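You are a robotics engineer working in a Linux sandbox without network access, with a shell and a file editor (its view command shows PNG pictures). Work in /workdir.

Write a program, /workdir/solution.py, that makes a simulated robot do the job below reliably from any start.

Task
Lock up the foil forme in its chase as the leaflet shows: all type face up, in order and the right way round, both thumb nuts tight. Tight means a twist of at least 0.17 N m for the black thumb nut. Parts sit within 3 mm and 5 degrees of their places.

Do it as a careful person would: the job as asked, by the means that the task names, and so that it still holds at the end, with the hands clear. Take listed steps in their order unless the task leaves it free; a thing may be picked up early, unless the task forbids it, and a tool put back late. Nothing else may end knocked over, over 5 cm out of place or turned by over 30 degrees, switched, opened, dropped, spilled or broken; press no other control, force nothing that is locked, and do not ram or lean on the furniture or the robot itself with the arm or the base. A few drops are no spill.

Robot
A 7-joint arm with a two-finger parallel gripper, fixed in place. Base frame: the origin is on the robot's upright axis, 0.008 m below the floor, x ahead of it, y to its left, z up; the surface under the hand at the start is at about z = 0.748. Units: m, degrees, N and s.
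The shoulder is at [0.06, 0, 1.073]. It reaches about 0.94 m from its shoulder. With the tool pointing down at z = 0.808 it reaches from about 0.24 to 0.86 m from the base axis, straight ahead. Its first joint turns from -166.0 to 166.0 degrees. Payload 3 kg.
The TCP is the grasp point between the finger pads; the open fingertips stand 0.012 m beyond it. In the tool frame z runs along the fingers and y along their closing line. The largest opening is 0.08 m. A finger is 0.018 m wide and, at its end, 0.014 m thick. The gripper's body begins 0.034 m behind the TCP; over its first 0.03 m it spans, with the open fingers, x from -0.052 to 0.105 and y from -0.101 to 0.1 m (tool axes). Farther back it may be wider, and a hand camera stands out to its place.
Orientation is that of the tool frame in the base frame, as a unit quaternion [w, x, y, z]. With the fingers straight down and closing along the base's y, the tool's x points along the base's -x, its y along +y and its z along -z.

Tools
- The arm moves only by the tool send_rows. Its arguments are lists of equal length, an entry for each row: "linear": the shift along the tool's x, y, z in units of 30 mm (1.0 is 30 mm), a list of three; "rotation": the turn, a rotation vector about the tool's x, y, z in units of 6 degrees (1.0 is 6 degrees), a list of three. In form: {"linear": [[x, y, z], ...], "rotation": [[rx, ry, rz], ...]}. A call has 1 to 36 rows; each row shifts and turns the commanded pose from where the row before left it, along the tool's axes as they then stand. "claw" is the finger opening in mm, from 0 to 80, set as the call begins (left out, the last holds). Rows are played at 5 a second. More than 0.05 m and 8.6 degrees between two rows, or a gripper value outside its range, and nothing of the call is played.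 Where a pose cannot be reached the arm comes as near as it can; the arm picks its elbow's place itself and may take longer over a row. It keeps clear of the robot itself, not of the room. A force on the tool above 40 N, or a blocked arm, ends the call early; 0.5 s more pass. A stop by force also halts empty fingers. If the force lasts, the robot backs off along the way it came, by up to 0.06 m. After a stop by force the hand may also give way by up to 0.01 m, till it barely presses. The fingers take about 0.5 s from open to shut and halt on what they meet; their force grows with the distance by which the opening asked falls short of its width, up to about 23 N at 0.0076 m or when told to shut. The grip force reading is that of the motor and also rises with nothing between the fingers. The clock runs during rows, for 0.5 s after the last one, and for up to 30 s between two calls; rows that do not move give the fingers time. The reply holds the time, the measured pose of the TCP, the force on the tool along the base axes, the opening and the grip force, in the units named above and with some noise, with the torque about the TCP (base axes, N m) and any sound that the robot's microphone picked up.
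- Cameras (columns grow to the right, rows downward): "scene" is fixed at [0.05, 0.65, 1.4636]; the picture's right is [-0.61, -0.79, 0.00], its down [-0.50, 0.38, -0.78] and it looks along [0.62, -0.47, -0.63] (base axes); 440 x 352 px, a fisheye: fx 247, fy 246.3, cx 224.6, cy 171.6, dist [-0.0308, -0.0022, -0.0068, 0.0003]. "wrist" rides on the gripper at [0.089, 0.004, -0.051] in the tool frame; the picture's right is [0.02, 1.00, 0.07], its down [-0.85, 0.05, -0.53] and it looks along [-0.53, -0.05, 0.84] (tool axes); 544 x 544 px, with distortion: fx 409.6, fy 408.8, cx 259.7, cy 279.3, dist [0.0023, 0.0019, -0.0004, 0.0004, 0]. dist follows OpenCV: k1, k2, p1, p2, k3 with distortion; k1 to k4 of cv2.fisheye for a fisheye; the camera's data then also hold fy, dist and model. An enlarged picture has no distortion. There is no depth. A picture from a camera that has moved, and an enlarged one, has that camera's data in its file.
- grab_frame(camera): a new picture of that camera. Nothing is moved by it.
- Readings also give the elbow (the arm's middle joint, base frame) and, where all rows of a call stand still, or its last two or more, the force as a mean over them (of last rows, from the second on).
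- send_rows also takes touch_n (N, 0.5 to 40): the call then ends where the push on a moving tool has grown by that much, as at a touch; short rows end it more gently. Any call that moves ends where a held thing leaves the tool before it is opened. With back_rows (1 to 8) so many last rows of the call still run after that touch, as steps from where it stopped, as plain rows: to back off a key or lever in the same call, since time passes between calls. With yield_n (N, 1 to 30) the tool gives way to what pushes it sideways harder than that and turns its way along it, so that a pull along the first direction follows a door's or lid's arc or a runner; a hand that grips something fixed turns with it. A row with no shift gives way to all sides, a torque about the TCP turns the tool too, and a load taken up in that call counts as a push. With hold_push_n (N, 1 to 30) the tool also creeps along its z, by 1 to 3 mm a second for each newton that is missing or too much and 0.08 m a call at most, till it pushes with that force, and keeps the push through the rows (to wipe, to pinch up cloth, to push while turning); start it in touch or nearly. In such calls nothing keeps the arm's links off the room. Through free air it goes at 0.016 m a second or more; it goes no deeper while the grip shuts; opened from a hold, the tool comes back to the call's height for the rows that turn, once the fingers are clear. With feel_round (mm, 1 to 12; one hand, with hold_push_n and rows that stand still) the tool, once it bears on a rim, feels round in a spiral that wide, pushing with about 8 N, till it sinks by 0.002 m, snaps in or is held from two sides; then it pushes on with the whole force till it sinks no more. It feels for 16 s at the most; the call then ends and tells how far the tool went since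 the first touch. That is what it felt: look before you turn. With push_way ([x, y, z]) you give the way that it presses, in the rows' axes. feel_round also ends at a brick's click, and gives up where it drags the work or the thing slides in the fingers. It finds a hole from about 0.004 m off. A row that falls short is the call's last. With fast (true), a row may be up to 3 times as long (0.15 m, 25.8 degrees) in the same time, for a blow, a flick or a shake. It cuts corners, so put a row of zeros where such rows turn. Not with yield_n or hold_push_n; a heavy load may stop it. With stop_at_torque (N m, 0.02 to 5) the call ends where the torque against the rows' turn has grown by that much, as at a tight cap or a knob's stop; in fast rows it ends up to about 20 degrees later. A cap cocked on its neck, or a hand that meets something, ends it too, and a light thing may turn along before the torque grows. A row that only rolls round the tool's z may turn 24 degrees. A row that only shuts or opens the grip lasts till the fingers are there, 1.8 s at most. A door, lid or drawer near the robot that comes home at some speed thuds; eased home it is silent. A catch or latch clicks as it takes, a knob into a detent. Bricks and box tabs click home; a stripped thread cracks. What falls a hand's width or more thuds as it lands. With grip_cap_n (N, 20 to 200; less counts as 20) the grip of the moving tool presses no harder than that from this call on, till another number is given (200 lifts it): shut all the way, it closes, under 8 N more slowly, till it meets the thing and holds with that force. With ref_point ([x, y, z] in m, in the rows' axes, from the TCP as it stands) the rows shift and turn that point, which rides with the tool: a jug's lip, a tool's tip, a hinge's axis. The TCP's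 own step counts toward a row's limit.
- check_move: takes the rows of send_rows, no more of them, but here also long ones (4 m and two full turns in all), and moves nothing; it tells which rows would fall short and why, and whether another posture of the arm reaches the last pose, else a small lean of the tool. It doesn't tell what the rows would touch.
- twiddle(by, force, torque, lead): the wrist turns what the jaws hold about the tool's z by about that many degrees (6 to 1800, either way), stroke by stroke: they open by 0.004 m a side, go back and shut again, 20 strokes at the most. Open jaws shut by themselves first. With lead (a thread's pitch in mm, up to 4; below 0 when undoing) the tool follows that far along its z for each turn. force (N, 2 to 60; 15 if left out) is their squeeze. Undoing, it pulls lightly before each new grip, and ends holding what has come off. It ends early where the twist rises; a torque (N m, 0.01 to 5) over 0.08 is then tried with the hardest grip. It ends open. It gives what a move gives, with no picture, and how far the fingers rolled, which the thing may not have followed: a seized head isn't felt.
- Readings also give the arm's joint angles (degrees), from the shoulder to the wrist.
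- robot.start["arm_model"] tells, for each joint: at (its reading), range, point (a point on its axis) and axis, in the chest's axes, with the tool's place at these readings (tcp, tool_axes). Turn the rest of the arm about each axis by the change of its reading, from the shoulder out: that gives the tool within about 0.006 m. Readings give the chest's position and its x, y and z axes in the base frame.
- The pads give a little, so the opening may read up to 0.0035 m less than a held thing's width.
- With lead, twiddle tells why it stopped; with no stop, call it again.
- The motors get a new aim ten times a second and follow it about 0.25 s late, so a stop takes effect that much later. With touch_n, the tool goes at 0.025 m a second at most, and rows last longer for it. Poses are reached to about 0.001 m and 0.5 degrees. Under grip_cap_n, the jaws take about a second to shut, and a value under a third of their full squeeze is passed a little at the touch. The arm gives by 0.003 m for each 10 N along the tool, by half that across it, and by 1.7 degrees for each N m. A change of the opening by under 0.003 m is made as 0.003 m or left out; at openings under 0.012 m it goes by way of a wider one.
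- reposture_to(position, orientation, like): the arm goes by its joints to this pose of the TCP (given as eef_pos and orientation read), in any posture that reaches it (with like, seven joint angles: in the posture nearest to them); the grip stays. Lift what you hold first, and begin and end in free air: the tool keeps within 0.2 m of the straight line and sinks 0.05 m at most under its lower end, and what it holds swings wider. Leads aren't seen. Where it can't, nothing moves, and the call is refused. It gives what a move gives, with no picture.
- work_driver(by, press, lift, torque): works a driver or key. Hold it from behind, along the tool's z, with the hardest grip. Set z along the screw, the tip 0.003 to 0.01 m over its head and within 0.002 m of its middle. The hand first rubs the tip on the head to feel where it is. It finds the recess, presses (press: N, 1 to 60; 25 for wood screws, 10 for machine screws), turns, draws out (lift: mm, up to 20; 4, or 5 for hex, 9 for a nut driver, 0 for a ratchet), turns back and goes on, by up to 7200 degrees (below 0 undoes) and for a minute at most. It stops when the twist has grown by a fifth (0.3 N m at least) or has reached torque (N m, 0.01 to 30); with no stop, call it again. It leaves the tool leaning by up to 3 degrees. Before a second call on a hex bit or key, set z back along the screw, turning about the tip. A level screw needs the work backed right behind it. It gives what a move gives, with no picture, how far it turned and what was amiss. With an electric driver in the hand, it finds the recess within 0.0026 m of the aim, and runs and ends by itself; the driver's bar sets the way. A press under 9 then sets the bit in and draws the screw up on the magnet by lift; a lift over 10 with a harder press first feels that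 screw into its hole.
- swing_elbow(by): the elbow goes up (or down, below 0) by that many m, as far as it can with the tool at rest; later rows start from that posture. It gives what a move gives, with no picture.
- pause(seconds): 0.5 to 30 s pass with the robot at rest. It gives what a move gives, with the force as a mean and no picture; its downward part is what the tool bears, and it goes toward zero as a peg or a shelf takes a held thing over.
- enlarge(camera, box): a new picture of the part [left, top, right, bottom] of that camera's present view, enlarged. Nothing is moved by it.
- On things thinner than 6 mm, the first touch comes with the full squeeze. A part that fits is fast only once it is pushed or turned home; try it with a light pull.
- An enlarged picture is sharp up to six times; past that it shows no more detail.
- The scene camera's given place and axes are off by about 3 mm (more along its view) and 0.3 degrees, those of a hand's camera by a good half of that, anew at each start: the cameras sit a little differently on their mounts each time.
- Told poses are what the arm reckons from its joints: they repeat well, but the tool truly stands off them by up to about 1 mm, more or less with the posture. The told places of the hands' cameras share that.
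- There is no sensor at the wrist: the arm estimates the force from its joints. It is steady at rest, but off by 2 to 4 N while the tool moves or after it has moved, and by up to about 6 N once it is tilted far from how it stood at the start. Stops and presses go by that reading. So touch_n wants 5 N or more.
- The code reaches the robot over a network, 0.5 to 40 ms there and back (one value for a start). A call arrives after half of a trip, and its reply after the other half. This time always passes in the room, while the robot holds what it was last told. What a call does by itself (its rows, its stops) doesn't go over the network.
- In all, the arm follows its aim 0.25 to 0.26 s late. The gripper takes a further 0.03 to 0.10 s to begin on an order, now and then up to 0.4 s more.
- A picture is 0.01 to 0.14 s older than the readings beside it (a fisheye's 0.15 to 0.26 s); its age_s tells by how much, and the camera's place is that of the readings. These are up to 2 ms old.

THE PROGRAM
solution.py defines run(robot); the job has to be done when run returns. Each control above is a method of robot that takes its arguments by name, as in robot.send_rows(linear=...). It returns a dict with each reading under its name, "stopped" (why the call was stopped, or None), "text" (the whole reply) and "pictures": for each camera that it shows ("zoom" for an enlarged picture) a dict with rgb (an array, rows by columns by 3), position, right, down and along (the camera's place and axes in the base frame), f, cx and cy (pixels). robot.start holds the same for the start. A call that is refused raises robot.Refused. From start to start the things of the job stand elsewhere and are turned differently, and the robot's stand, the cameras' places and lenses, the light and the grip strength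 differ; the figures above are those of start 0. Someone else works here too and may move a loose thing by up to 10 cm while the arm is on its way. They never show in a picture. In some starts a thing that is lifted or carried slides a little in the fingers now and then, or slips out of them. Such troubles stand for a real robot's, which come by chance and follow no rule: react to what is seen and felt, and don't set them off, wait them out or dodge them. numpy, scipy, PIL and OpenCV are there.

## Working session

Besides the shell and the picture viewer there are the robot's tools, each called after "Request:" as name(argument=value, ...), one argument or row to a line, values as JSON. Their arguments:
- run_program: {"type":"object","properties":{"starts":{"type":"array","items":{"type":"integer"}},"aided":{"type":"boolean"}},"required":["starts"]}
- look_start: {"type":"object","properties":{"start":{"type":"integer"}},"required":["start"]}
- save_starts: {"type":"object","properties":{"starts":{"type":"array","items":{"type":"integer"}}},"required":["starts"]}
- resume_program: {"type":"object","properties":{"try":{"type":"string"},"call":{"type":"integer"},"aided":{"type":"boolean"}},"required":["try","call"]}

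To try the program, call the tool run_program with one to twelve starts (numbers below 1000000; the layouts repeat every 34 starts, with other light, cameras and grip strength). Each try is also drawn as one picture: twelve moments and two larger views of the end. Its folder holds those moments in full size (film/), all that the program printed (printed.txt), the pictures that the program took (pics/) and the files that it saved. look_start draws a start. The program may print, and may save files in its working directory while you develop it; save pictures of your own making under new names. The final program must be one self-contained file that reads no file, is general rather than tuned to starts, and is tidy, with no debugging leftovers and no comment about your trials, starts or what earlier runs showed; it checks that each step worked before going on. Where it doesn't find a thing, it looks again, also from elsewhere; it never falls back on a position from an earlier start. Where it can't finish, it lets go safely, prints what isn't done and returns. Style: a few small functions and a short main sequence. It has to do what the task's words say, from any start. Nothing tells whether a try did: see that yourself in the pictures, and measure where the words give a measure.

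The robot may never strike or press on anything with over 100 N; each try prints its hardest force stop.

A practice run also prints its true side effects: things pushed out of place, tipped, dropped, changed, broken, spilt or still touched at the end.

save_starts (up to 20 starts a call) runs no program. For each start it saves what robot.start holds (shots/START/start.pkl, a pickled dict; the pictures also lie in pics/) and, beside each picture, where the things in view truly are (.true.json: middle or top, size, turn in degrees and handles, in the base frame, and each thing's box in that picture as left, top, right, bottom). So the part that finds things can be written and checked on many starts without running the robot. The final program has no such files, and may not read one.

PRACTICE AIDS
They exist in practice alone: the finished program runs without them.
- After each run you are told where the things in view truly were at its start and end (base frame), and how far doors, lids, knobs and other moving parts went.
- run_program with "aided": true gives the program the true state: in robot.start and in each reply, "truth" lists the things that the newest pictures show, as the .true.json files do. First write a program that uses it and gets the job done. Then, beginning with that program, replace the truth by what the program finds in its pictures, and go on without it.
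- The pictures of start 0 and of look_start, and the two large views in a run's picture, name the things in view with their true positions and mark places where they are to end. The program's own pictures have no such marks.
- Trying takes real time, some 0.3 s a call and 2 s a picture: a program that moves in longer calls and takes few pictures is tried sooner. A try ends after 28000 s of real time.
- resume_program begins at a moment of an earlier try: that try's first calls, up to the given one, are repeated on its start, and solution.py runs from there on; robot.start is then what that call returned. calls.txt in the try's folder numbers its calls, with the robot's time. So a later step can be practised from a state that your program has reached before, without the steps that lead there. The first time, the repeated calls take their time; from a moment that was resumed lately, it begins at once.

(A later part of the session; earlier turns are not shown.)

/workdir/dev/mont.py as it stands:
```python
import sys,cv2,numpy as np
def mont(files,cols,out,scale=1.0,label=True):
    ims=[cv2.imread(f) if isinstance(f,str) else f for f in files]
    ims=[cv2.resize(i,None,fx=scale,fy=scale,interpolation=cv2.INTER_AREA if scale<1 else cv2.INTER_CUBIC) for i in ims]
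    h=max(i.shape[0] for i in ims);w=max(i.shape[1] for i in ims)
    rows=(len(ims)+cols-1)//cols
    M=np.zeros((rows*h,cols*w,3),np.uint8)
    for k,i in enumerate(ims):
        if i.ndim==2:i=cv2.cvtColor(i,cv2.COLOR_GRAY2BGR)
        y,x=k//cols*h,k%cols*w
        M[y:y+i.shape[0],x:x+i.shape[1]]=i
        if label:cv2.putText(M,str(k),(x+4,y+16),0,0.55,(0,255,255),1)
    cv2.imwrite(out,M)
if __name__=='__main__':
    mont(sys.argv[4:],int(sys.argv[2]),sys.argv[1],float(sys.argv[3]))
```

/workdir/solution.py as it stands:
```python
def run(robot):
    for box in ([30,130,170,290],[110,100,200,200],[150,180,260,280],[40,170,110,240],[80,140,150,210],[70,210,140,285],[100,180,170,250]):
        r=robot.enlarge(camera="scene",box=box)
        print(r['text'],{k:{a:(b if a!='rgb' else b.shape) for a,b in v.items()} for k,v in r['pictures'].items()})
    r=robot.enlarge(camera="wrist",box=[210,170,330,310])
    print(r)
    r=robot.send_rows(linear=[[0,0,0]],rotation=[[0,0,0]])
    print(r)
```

View /workdir/v/m.png

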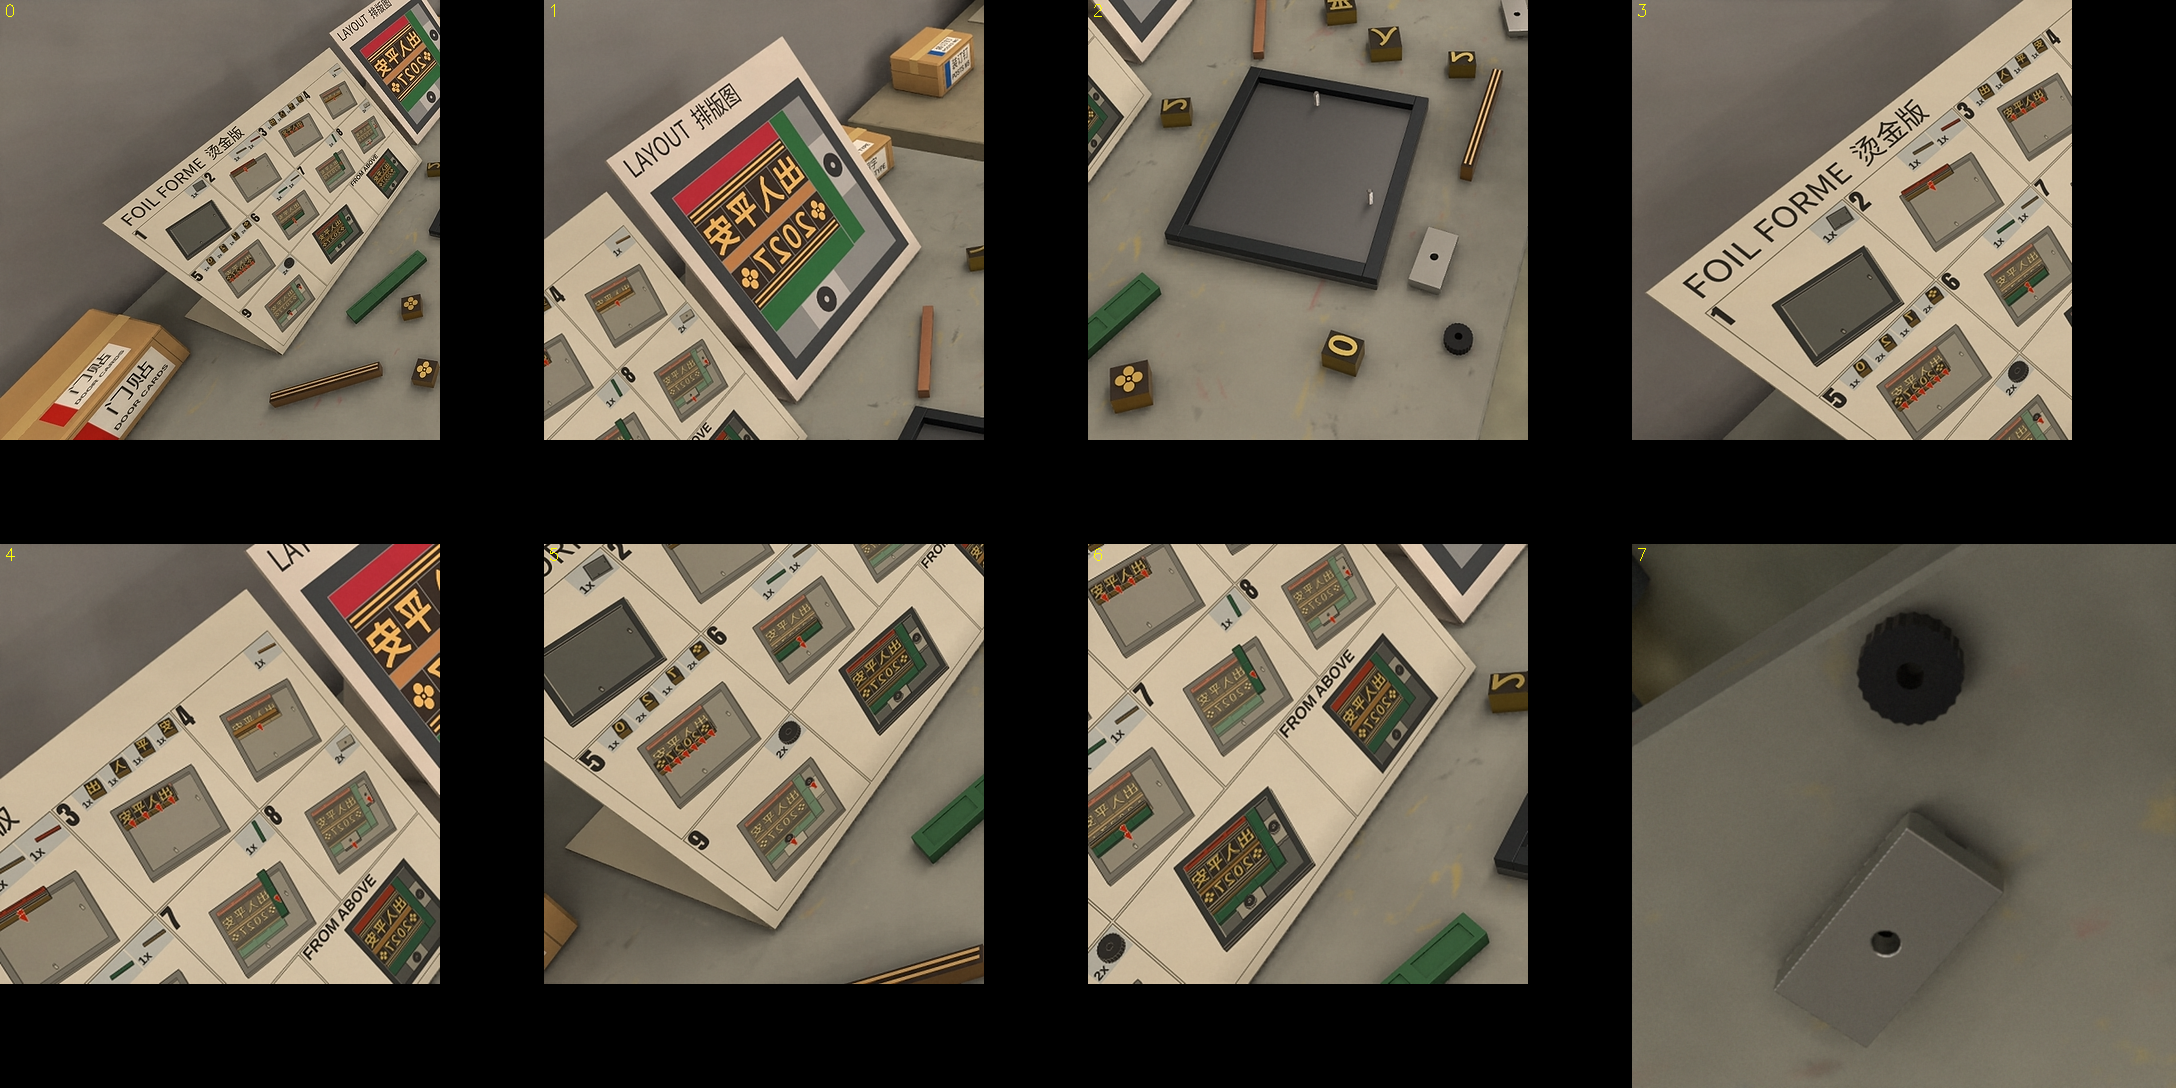

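```bash
cd /workdir; cat > dev/stats.py <<'E'
import json,pickle,numpy as np
for s in range(20):
    d=pickle.load(open(f'shots/{s}/start.pkl','rb'))
    T={}
    for c in('scene','wrist'):
        for t in json.load(open(f'shots/{s}/pics/000_{c}.true.json'))['things']:
            T[(t['name'],tuple(t['centre']))]=t
    ch=[t for t in T.values() if 'chase' in t['name']]
    r=[np.hypot(t['centre'][0]-.06,t['centre'][1]) for t in T.values()]
    a=[np.degrees(np.arctan2(t['centre'][1],t['centre'][0]-.06)) for t in T.values()]
    print(s,len(T),'eef',d['eef_pos'],d['orientation'],'chest',d['chest position'],'chase',[(c['centre'],c['yaw'],c['foot_top_z']) for c in ch],'r %.2f %.2f a %.0f %.0f'%(min(r),max(r),min(a),max(a)), 'tilts',[t['tilt'] for t in T.values() if t['tilt']])
    print('    ',d['joint angles'],d['pictures']['wrist']['f'],d['pictures']['wrist']['rgb'].shape,d['pictures']['wrist']['dist'],d['pictures']['scene']['position'],d['pictures']['scene']['f'])
    for t in T.values():
        if not any(k in t['name'] for k in('chase','furn','reglet','rule','type','flower')):print('     ',t)
E
python3 dev/stats.py
```

```text
0 16 eef [0.4831, 0.0417, 1.0509] [-0.001, 0.0, 1.0, 0.0] chest [0.0, 0.0001, 1.0729] chase [([0.563, 0.357, 0.761], -51.0, [0.748, 0.774])] r 0.47 0.85 a -0 78 tilts []
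     [4.4, -19.8, 1.2, 142.9, 0.5, 57.0, 5.3] 409.6 (544, 544, 3) [ 0.0023  0.0019 -0.0004  0.0004  0.    ] [0.05   0.65   1.4636] 247.0
1 16 eef [0.4856, 0.1524, 1.0169] [0.0, 0.001, 1.0, 0.0] chest [-0.0001, -0.0001, 1.0732] chase [([0.491, 0.403, 0.754], 57.0, [0.741, 0.767])] r 0.45 0.76 a -4 88 tilts []
     [19.1, -12.4, 0.7, 141.0, 0.1, 51.4, 19.7] 368.5 (544, 544, 3) [ 0.0028 -0.0058 -0.0002  0.0009  0.    ] [ 0.22   -0.5     1.4571] 229.9
2 16 eef [0.2241, 0.3519, 1.0219] [0.001, 0.0, 1.0, 0.001] chest [0.0, 0.0001, 1.0732] chase [([0.585, 0.116, 0.76], -81.0, [0.747, 0.773])] r 0.40 0.89 a -43 54 tilts []
     [63.7, -24.5, 1.2, 151.6, 0.6, 52.8, 64.5] 440.9 (544, 544, 3) [ 0.0052 -0.014  -0.0026 -0.0005  0.    ] [0.22  0.65  1.302] 247.9
3 16 eef [0.3737, 0.3097, 1.0543] [0.0, 0.0, 1.0, 0.0] chest [-0.0, -0.0, 1.073] chase [([0.597, 0.232, 0.756], -65.0, [0.743, 0.769])] r 0.47 0.79 a -28 64 tilts []
     [44.6, -17.3, 0.1, 139.9, 0.0, 57.3, 44.6] 347.7 (544, 544, 3) [ 0.0464 -0.0156 -0.0001  0.0018  0.    ] [ 0.05   -0.65    1.4601] 236.7
4 16 eef [0.405, 0.0359, 1.039] [0.0, 0.0, 1.0, 0.0] chest [0.0, 0.0001, 1.073] chase [([0.609, 0.376, 0.751], -77.0, [0.738, 0.764])] r 0.53 0.94 a -8 63 tilts []
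     [5.5, -34.3, 0.4, 156.5, 0.2, 57.9, 5.7] 424.3 (544, 544, 3) [ 0.045  -0.0097 -0.0003  0.0012  0.    ] [0.22   0.65   1.4526] 222.6
5 16 eef [0.1261, 0.5113, 1.0496] [-0.001, 0.0, 1.0, 0.0] chest [-0.0003, -0.0001, 1.073] chase [([0.408, 0.523, 0.752], -124.0, [0.739, 0.765])] r 0.46 0.80 a 7 98 tilts []
     [79.2, -4.1, 3.4, 126.7, 0.4, 57.5, 82.4] 407.6 (544, 544, 3) [0.0285 0.0019 0.0004 0.0007 0.    ] [ 0.4    -0.5     1.4554] 216.6
6 16 eef [0.4818, -0.1175, 0.9841] [0.0, 0.001, 1.0, 0.0] chest [0.0001, 0.0003, 1.0729] chase [([0.522, 0.367, 0.746], -48.0, [0.733, 0.759])] r 0.49 0.81 a -4 78 tilts []
     [13.3, -13.3, -29.0, 145.7, -8.9, 46.4, -8.9] 420.0 (544, 544, 3) [-0.0285  0.0206 -0.0002 -0.0006  0.    ] [0.05   0.65   1.2892] 227.8
7 16 eef [0.4514, 0.1319, 1.0226] [0.001, 0.001, 1.0, 0.0] chest [0.0001, -0.0001, 1.073] chase [([0.393, 0.407, 0.754], -60.0, [0.741, 0.767])] r 0.39 0.79 a -6 80 tilts []
     [18.5, -19.9, 0.1, 147.5, 0.1, 52.4, 18.6] 389.6 (544, 544, 3) [ 0.0445 -0.0221  0.0005  0.0011  0.    ] [0.22   0.65   1.2973] 243.7
8 16 eef [0.3689, 0.3936, 1.0554] [0.0, 0.001, 1.0, 0.0] chest [-0.0, 0.0003, 1.0729] chase [([0.584, 0.452, 0.758], 23.0, [0.745, 0.771])] r 0.50 0.83 a -1 80 tilts []
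     [51.1, -7.0, 0.8, 129.1, 0.2, 57.9, 51.8] 360.6 (544, 544, 3) [ 0.0051  0.0015 -0.001  -0.001   0.    ] [0.05   0.65   1.3015] 232.8
9 16 eef [0.4849, -0.0206, 1.0129] [0.0, 0.0, 1.0, 0.0] chest [-0.0, 0.0002, 1.0731] chase [([0.402, 0.408, 0.762], 166.0, [0.749, 0.775])] r 0.42 0.75 a 9 98 tilts []
     [-1.5, -16.7, -1.3, 146.1, -0.5, 50.7, -2.4] 424.8 (544, 544, 3) [ 0.025  -0.0183  0.0009 -0.0017  0.    ] [0.05   0.65   1.4647] 224.3
10 16 eef [0.4904, -0.0249, 1.0187] [-0.001, 0.0, 1.0, 0.0] chest [-0.0001, -0.0001, 1.0731] chase [([0.431, -0.348, 0.747], -45.0, [0.734, 0.76])] r 0.43 0.71 a -87 -3 tilts []
     [-2.2, -16.2, -1.1, 144.6, -0.4, 51.6, -3.0] 413.4 (544, 544, 3) [-0.0173  0.0067  0.0002 -0.0005  0.    ] [ 0.4    -0.5     1.4521] 219.9
11 16 eef [0.4275, -0.1577, 1.0204] [0.0, 0.001, 1.0, 0.0] chest [-0.0001, -0.0, 1.073] chase [([0.573, 0.329, 0.746], -55.0, [0.733, 0.759])] r 0.52 0.84 a -11 63 tilts []
     [-6.1, -23.1, -17.0, 149.7, -8.2, 52.8, -16.7] 421.1 (544, 544, 3) [ 0.0118 -0.0093  0.0013 -0.0006  0.    ] [0.22   0.65   1.4488] 222.4
12 16 eef [0.0541, 0.4058, 1.0014] [0.0, 0.0, 1.0, 0.0] chest [0.0001, 0.0, 1.073] chase [([0.413, 0.49, 0.752], -37.0, [0.739, 0.765])] r 0.52 0.85 a 19 96 tilts []
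     [68.0, -20.7, 22.9, 150.1, 10.4, 49.6, 82.8] 374.0 (544, 544, 3) [-0.0208 -0.0074 -0.0014  0.0007  0.    ] [ 0.4    -0.5     1.4548] 217.1
13 16 eef [0.1737, 0.5248, 1.0763] [0.0, 0.0, 1.0, 0.0] chest [0.0001, -0.0001, 1.0733] chase [([0.552, 0.473, 0.748], 128.0, [0.735, 0.761])] r 0.42 0.86 a -2 82 tilts []
     [77.3, -2.0, 0.5, 120.1, 0.0, 61.9, 77.7] 366.7 (544, 544, 3) [-0.0302  0.0072 -0.0008 -0.0002  0.    ] [0.22  0.5   1.451] 224.6
14 16 eef [-0.0275, 0.4916, 1.0359] [0.0, 0.001, 1.0, 0.0] chest [0.0, 0.0002, 1.0731] chase [([0.394, 0.475, 0.743], -50.0, [0.73, 0.756])] r 0.47 0.84 a 16 89 tilts []
     [30.2, -15.9, 67.3, 130.4, 17.5, 57.1, 87.0] 391.6 (544, 544, 3) [ 0.0019 -0.0061  0.0006 -0.0032  0.    ] [ 0.22   -0.5     1.4463] 228.2
15 16 eef [0.3964, 0.2408, 1.0174] [0.0, 0.0, 1.0, -0.001] chest [-0.0001, -0.0001, 1.073] chase [([0.397, 0.394, 0.752], -54.0, [0.739, 0.765])] r 0.43 0.78 a -3 85 tilts []
     [35.2, -19.2, 0.5, 147.6, 0.1, 51.6, 35.5] 356.0 (544, 544, 3) [-0.0181 -0.0093 -0.0009 -0.0006  0.    ] [0.4    0.65   1.2944] 241.9
16 16 eef [0.353, 0.4346, 1.0323] [0.0, 0.0, 1.0, 0.0] chest [-0.0, -0.0, 1.073] chase [([0.471, 0.475, 0.753], -48.0, [0.74, 0.766])] r 0.50 0.85 a 7 77 tilts []
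     [55.8, -1.6, 0.2, 126.4, 0.0, 55.1, 56.0] 415.3 (544, 544, 3) [ 0.021   0.0059 -0.0001 -0.0006  0.    ] [ 0.22  -0.65   1.455] 244.7
      {'name': 'wedge quoin', 'centre': [0.35, 0.402, 0.746], 'size': [0.06, 0.03, 0.012], 'yaw': -43.0, 'tilt': 0, 'foot_top_z': [0.74, 0.752], 'box': [162, 39, 242, 135]}
17 16 eef [0.235, 0.3326, 0.979] [0.0, 0.0, 1.0, 0.0] chest [-0.0, -0.0001, 1.073] chase [([0.496, 0.284, 0.753], -71.0, [0.74, 0.766])] r 0.52 0.80 a -13 79 tilts []
     [61.3, -22.3, 0.9, 156.9, 0.5, 45.4, 61.9] 389.5 (544, 544, 3) [ 0.0336 -0.014  -0.0024  0.0012  0.    ] [0.4    0.5    1.4562] 229.3
18 16 eef [0.3135, 0.37, 1.003] [0.0, 0.0, 1.0, 0.0] chest [-0.0, -0.0002, 1.0728] chase [([0.51, 0.405, 0.753], -64.0, [0.74, 0.766])] r 0.46 0.82 a -8 77 tilts []
     [55.3, -11.7, 0.3, 142.7, 0.1, 49.1, 55.5] 352.9 (544, 544, 3) [ 0.0137 -0.0109  0.0004  0.0009  0.    ] [ 0.22   -0.65    1.4578] 229.0
19 16 eef [0.1868, 0.4369, 1.0051] [0.0, 0.0, 1.0, 0.0] chest [-0.0001, -0.0002, 1.073] chase [([0.608, 0.383, 0.746], 62.0, [0.733, 0.759])] r 0.44 0.86 a 6 76 tilts []
     [73.0, -10.9, 0.8, 141.4, 0.2, 49.5, 73.7] 433.1 (544, 544, 3) [-0.0131 -0.005   0.0008 -0.0013  0.    ] [ 0.4   -0.5    1.449] 244.1
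```

```bash
cd /workdir; cat > dev/base.py <<'E'
import numpy as np, cv2, pickle
from scipy.spatial.transform import Rotation as Rot

def pose(r):
    w,x,y,z=r['orientation']
    return np.array(r['eef_pos'],float),Rot.from_quat([x,y,z,w]).as_matrix()
def unit(v):
    v=np.asarray(v,float);return v/np.linalg.norm(v)
def down(yaw):
    c,s=np.cos(np.radians(yaw)),np.sin(np.radians(yaw))
    return np.array([[-c,-s,0],[-s,c,0],[0,0,-1.]])
class A:
    def __init__(s,robot):
        s.robot=robot;s.r=robot.start;s.log=[]
        if 'eef_pos' not in s.r: s.r=robot.pause(seconds=0.5)
        p,R=pose(s.r);c=robot.grab_frame(camera='wrist')['pictures']['wrist']
        s.cp=R.T@(c['position']-p);s.cR=R.T@np.c_[c['right'],c['down'],c['along']]
    def move(s,p,R=None,step=0.04,astep=8,**kw):
        p0,R0=pose(s.r)
        if R is None:R=R0
        rv=Rot.from_matrix(R0.T@R).as_rotvec();d=np.asarray(p)-p0
        n=max(1,int(np.ceil(max(np.linalg.norm(d)/step,np.degrees(np.linalg.norm(rv))/astep))))
        lin=[((R0@Rot.from_rotvec(rv*k/n).as_matrix()).T@d/n/0.03).tolist() for k in range(n)]
        rot=[(np.degrees(rv)/n/6).tolist()]*n
        for k in range(0,n,36):
            s.r=s.robot.send_rows(linear=lin[k:k+36],rotation=rot[k:k+36],**kw)
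        p1,R1=pose(s.r)
        print('move t',s.r['t'],'err',np.round((p1-p)*1e3,1),np.round(np.degrees(Rot.from_matrix(R1@R.T).as_rotvec()),2),s.r['stopped'],s.r['joint angles'],s.r['force'],s.r['gripper_width'],s.r['grasp_force'])
        return s.r
    def look(s,at,d,yaw,pitch):
        """camera looks at `at` from distance d, heading yaw, pitch from vertical"""
        h=np.array([np.cos(np.radians(yaw)),np.sin(np.radians(yaw)),0]);t=np.radians(pitch)
        al=h*np.sin(t)+np.array([0,0,-np.cos(t)]);dn=h*np.cos(t)+np.array([0,0,np.sin(t)])
        C=np.c_[np.cross(dn,al),dn,al];R=C@s.cR.T
        u,_,v=np.linalg.svd(R);R=u@v
        return s.move(np.asarray(at)-al*d-R@s.cp,R)
    def pic(s,box=None,tag=''):
        if box is None:
            r=s.robot.grab_frame(camera='wrist');c=r['pictures']['wrist'];s.cam=c
        else:
            r=s.robot.enlarge(camera='wrist',box=[int(b) for b in box]);c=r['pictures']['zoom']
        s.log.append(dict(c,tag=tag,truth=r.get('truth'),pose=pose(s.r)));return c
    def zoom(s,P,half,tag=''):
        c=s.cam;d=np.asarray(P)-c['position'];z=d@c['along']
        u=c['cx']+c['f']*(d@c['right'])/z;v=c['cy']+c['f']*(d@c['down'])/z;h=half*c['f']/z
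        return s.pic([max(0,u-h),max(0,v-h),min(544,u+h),min(544,v+h)],tag)
    def save(s):
        pickle.dump(s.log,open('log.pkl','wb'))
E
python3 - <<'E'
import pickle,numpy as np,cv2
d=pickle.load(open('shots/0/start.pkl','rb'))
c=d['pictures']['scene']
K=np.array([[c['f'],0,c['cx']],[0,c['fy'],c['cy']],[0,0,1]])
for p in[(105,283),(160,198),(158,192),(187,154),(237,244),(242,263),(159,272)]:
    n=cv2.fisheye.undistortPoints(np.array([[p]],float),K,c['dist'])[0,0]
    r=n[0]*c['right']+n[1]*c['down']+c['along'];print(p,c['position']+r*(0.752-c['position'][2])/r[2])
c=d['pictures']['wrist']
for p in[(272,202),(265,272)]:
    r=(p[0]-c['cx'])/c['f']*c['right']+(p[1]-c['cy'])/c['f']*c['down']+c['along'];print(p,c['position']+r*(0.76-c['position'][2])/r[2])
E
```

```text
(105, 283) [0.52402105 0.78234238 0.752     ]
(160, 198) [0.77269592 0.43244932 0.752     ]
(158, 192) [0.81099741 0.42322118 0.752     ]
(187, 154) [0.97744394 0.17752369 0.752     ]
(237, 244) [0.40644922 0.32179662 0.752     ]
(242, 263) [0.33652055 0.35793942 0.752     ]
(159, 272) [0.46631116 0.5975577  0.752     ]
(272, 202) [0.5292591  0.03419454 0.76      ]
(265, 272) [0.60183597 0.02996288 0.76      ]
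```

```bash
cd /workdir; cp dev/base.py solution.py; cat >> solution.py <<'E'
def run(robot):
    a=A(robot)
    print(a.cp,a.cR)
    q=[0.602,0.030,0.754];n=[0.529,0.034,0.754]
    for yaw,pitch,d in((0,0,0.2),(50,60,0.2),(-40,60,0.2),(0,35,0.15)):
        a.look(q,d,yaw,pitch);a.pic();a.zoom(q,0.04);a.zoom(n,0.025) if pitch==0 or yaw==50 else 0
    a.look(q,0.35,0,30)
    ch=[0.563,0.357,0.752]
    a.look(ch,0.3,39,0);a.pic();a.zoom(ch,0.125)
    a.look(ch,0.3,39,55);a.pic();a.zoom(ch,0.125)
    h=np.array([0.815,0.579,0])
    L=np.array([0.648,0.607,0.748])+h*0.06+[0,0,0.115]
    a.look(L,0.37,35.4,62);a.pic()
    for y in(130,215,300):
        for x in(20,140,260,380):
            a.pic([x,y,x+140,y+140])
    L=np.array([0.894,0.30,0.748])+h*0.06+[0,0,0.115]
    a.look(L,0.37,35.4,62);a.pic();a.zoom(L,0.17)
    a.save()
E
```

```text
(no output)
```

Request:
run_program(
  starts=[0],
  aided=true,
)

```text
start 0: the program crashed; ended at 11 s after 19 calls; force stops 0; side effects: none; picture: runs/003_start0/film.png
truly, at the start (base frame, m): steel chase middle [0.563, 0.357, 0.761], turned -51.0 degrees; red head furniture middle [0.762, -0.006, 0.754], turned -69.0 degrees; beech reglet middle [0.795, 0.272, 0.754], turned -33.0 degrees; green furniture middle [0.221, 0.766, 0.754], turned 96.0 degrees; green furniture middle [0.522, 0.61, 0.754], turned 104.0 degrees; brass rule middle [0.428, 0.738, 0.759], turned -111.0 degrees; brass rule middle [0.499, 0.178, 0.759], turned -55.0 degrees; peace character type middle [0.277, 0.485, 0.759], turned -17.0 degrees; level character type middle [0.742, 0.191, 0.759], turned 62.0 degrees; enter character type middle [0.658, 0.187, 0.759], turned 59.0 degrees; exit character type middle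 [0.298, 0.573, 0.759], turned 110.0 degrees; flower ornament middle [0.357, 0.622, 0.759], turned 134.0 degrees; figure seven type middle [0.899, 0.131, 0.759], turned 159.0 degrees; figure two type middle [0.707, 0.429, 0.759], turned 149.0 degrees; figure nought type middle [0.378, 0.443, 0.759], turned -56.0 degrees; figure two type middle [0.578, 0.138, 0.759], turned 143.0 degrees
truly, at the end (base frame, m): steel chase middle [0.563, 0.357, 0.761], turned -51.0 degrees; red head furniture middle [0.762, -0.006, 0.754], turned -69.0 degrees; beech reglet middle [0.795, 0.272, 0.754], turned -33.0 degrees; green furniture middle [0.221, 0.766, 0.754], turned 96.0 degrees; green furniture middle [0.522, 0.61, 0.754], turned 104.0 degrees; brass rule middle [0.428, 0.738, 0.759], turned -111.0 degrees; brass rule middle [0.499, 0.178, 0.759], turned -55.0 degrees; peace character type middle [0.277, 0.485, 0.759], turned -17.0 degrees; level character type middle [0.742, 0.191, 0.759], turned 62.0 degrees; enter character type middle [0.658, 0.187, 0.759], turned 59.0 degrees; exit character type middle [0.298, 0.573, 0.759], turned 110.0 degrees; flower ornament middle [0.357, 0.622, 0.759], turned 134.0 degrees; figure seven type middle [0.899, 0.131, 0.759], turned 159.0 degrees; figure two type middle [0.707, 0.429, 0.759], turned 149.0 degrees; figure nought type middle [0.378, 0.443, 0.759], turned -56.0 degrees; figure two type middle [0.578, 0.138, 0.759], turned 143.0 degrees
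[ 0.08840442  0.0039     -0.0521233 ] [[ 0.02015416 -0.84574031 -0.53328974]
 [ 0.9972      0.0559     -0.0509    ]
 [ 0.07294045 -0.53069254  0.84433511]]
move t 2.0 err [1.3 0.5 0.3] [ 0.07 -0.11 -0.05] None [1.4, 41.5, -0.4, 86.4, 5.1, 84.1, 1.4] [2.4, 0.9, 0.0] 0.0799 0.2
move t 4.5 err [-1.3 -0.5  0.2] [-0.27 -0.16 -0.09] None [-33.1, 15.8, 28.0, 140.3, 54.2, 22.2, -106.8] [0.3, -0.1, -0.4] 0.0799 0.1
move t 7.6 err [-0.6  0.5  0.4] [0.29 0.34 0.13] None [49.6, 30.9, -29.8, 119.4, 154.8, -19.0, -91.6] [0.8, 0.7, 0.8] 0.0799 0.0
move t 9.1 err [-19.1  13.2   5.5] [ -2.58  -7.67 -12.07] None [-3.6, 36.8, 12.7, 101.2, 164.0, -32.6, -148.6] [0.5, 1.1, -0.2] 0.0799 0.1
move t 9.9 err [  70.8   12.4 -162.4] [ -2.99 -12.66 -11.49] None [-4.2, 35.8, 13.3, 102.2, 164.0, -32.6, -149.0] [1.3, 0.9, -0.7] 0.0799 0.0
move t 10.6 err [ -17.  -341.3 -121.6] [  8.98 -43.43 -47.19] None [-4.1, 35.8, 13.5, 102.3, 163.8, -32.6, -149.1] [1.5, -0.2, 0.2] 0.0799 0.1
Traceback (most recent call last):
  File "solution.py", line 57, in run
    a.look(ch,0.3,39,0);a.pic();a.zoom(ch,0.125)
                                ~~~~~~^^^^^^^^^^
  File "solution.py", line 46, in zoom
    return s.pic([max(0,u-h),max(0,v-h),min(544,u+h),min(544,v+h)],tag)
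           ~~~~~^^^^^^^^^^^^^^^^^^^^^^^^^^^^^^^^^^^^^^^^^^^^^^^^^^^^^^^
  File "solution.py", line 41, in pic
    r=s.robot.enlarge(camera='wrist',box=[int(b) for b in box]);c=r['pictures']['zoom']
Refused: 1048 is not a number from 0 to 544
```

```bash
cd /workdir; python3 dev/mont.py v/m.png 4 0.9 $(ls runs/003_start0/pics/*.png | sed -n 3,10p)
python3 - <<'E'
s=open('solution.py').read()
i=s.index('    for yaw,pitch,d in');j=s.index('    ch=[')
s=s[:i]+s[j:]
open('solution.py','w').write(s)
E
```

```text
(no output)
```

View /workdir/v/m.png

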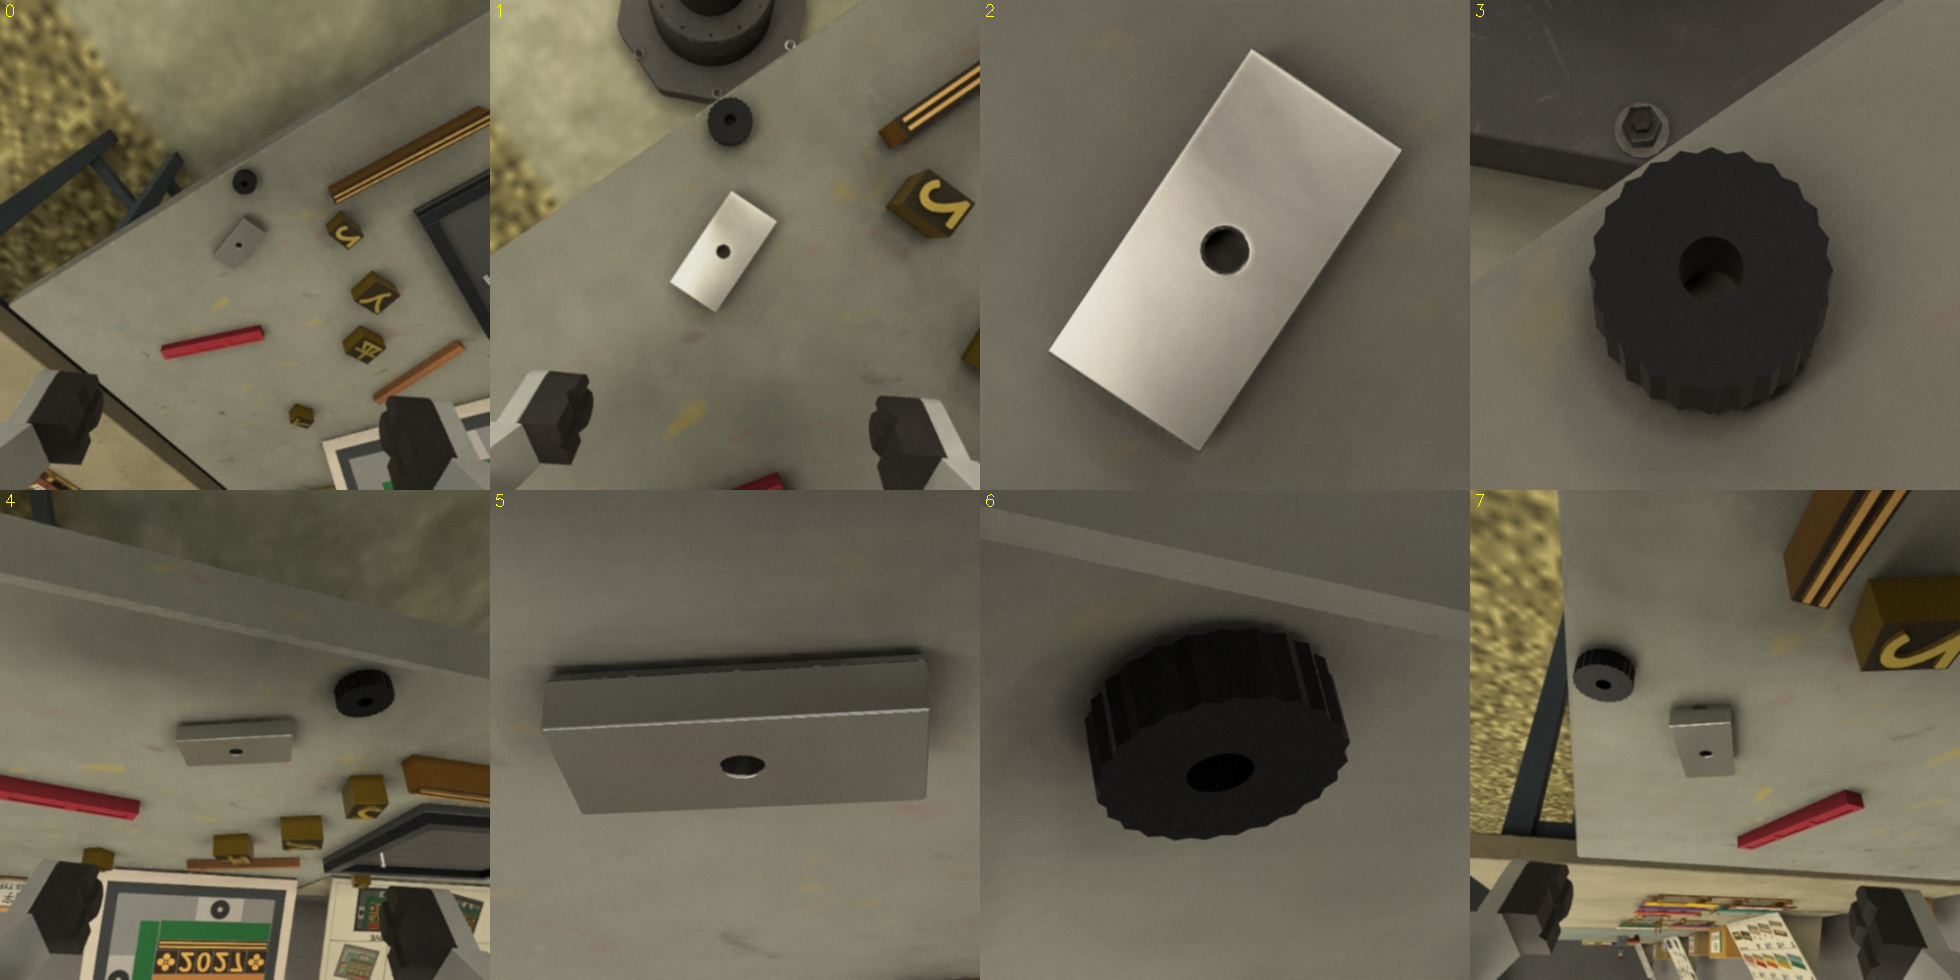

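Request:
run_program(
  starts=[0],
  aided=true,
)

```text
start 0: the program ran to its end; ended at 10 s after 24 calls; force stops 0; side effects: none; picture: runs/004_start0/film.png
truly, at the start (base frame, m): steel chase middle [0.563, 0.357, 0.761], turned -51.0 degrees; red head furniture middle [0.762, -0.006, 0.754], turned -69.0 degrees; beech reglet middle [0.795, 0.272, 0.754], turned -33.0 degrees; green furniture middle [0.221, 0.766, 0.754], turned 96.0 degrees; green furniture middle [0.522, 0.61, 0.754], turned 104.0 degrees; brass rule middle [0.428, 0.738, 0.759], turned -111.0 degrees; brass rule middle [0.499, 0.178, 0.759], turned -55.0 degrees; peace character type middle [0.277, 0.485, 0.759], turned -17.0 degrees; level character type middle [0.742, 0.191, 0.759], turned 62.0 degrees; enter character type middle [0.658, 0.187, 0.759], turned 59.0 degrees; exit character type middle [0.298, 0.573, 0.759], turned 110.0 degrees; flower ornament middle [0.357, 0.622, 0.759], turned 134.0 degrees; figure seven type middle [0.899, 0.131, 0.759], turned 159.0 degrees; figure two type middle [0.707, 0.429, 0.759], turned 149.0 degrees; figure nought type middle [0.378, 0.443, 0.759], turned -56.0 degrees; figure two type middle [0.578, 0.138, 0.759], turned 143.0 degrees
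truly, at the end (base frame, m): steel chase middle [0.563, 0.357, 0.761], turned -51.0 degrees; red head furniture middle [0.762, -0.006, 0.754], turned -69.0 degrees; beech reglet middle [0.795, 0.272, 0.754], turned -33.0 degrees; green furniture middle [0.221, 0.766, 0.754], turned 96.0 degrees; green furniture middle [0.522, 0.61, 0.754], turned 104.0 degrees; brass rule middle [0.428, 0.738, 0.759], turned -111.0 degrees; brass rule middle [0.499, 0.178, 0.759], turned -55.0 degrees; peace character type middle [0.277, 0.485, 0.759], turned -17.0 degrees; level character type middle [0.742, 0.191, 0.759], turned 62.0 degrees; enter character type middle [0.658, 0.187, 0.759], turned 59.0 degrees; exit character type middle [0.298, 0.573, 0.759], turned 110.0 degrees; flower ornament middle [0.357, 0.622, 0.759], turned 134.0 degrees; figure seven type middle [0.899, 0.131, 0.759], turned 159.0 degrees; figure two type middle [0.707, 0.429, 0.759], turned 149.0 degrees; figure nought type middle [0.378, 0.443, 0.759], turned -56.0 degrees; figure two type middle [0.578, 0.138, 0.759], turned 143.0 degrees
[ 0.08840442  0.0039     -0.0521233 ] [[ 0.02015416 -0.84574031 -0.53328974]
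 [ 0.9972      0.0559     -0.0509    ]
 [ 0.07294045 -0.53069254  0.84433511]]
move t 2.6 err [ 0.8 -0.2  1.1] [ 0.15 -0.07 -0.02] None [28.0, 56.3, 14.4, 46.5, -7.9, 110.3, 2.3] [-0.4, 0.2, 1.7] 0.0799 0.2
move t 5.1 err [-0.2  0.2 -0.8] [-0.3  -0.24 -0.27] None [12.1, 1.2, 27.8, 153.0, 43.5, 4.2, -41.6] [-0.1, 1.6, 0.9] 0.0799 0.1
move t 7.3 err [-0.6  0.2  0.7] [-0.14  0.37 -0.02] None [32.1, 15.1, 16.3, 115.5, -15.8, 20.8, 24.7] [0.8, 1.4, -0.9] 0.0799 0.0
move t 10.0 err [ 1.8  0.6 -2. ] [ 0.26 -0.04  0.39] None [-5.7, 24.9, 22.9, 101.7, 12.0, 29.3, -31.8] [0.2, 1.4, -0.5] 0.0799 0.1
```

```bash
cd /workdir; python3 - <<'E'
import pickle,cv2,sys
sys.path.insert(0,'dev');from mont import mont
L=pickle.load(open('runs/004_start0/log.pkl','rb'))
im=[l['rgb'][::-1,::-1,::-1].copy() for l in L]
mont([im[i] for i in(0,1,3,4,17,18)],3,'v/m.png',1.1)
mont(im[5:17][::-1],4,'v/m2.png',0.9)
E
```

```text
(no output)
```

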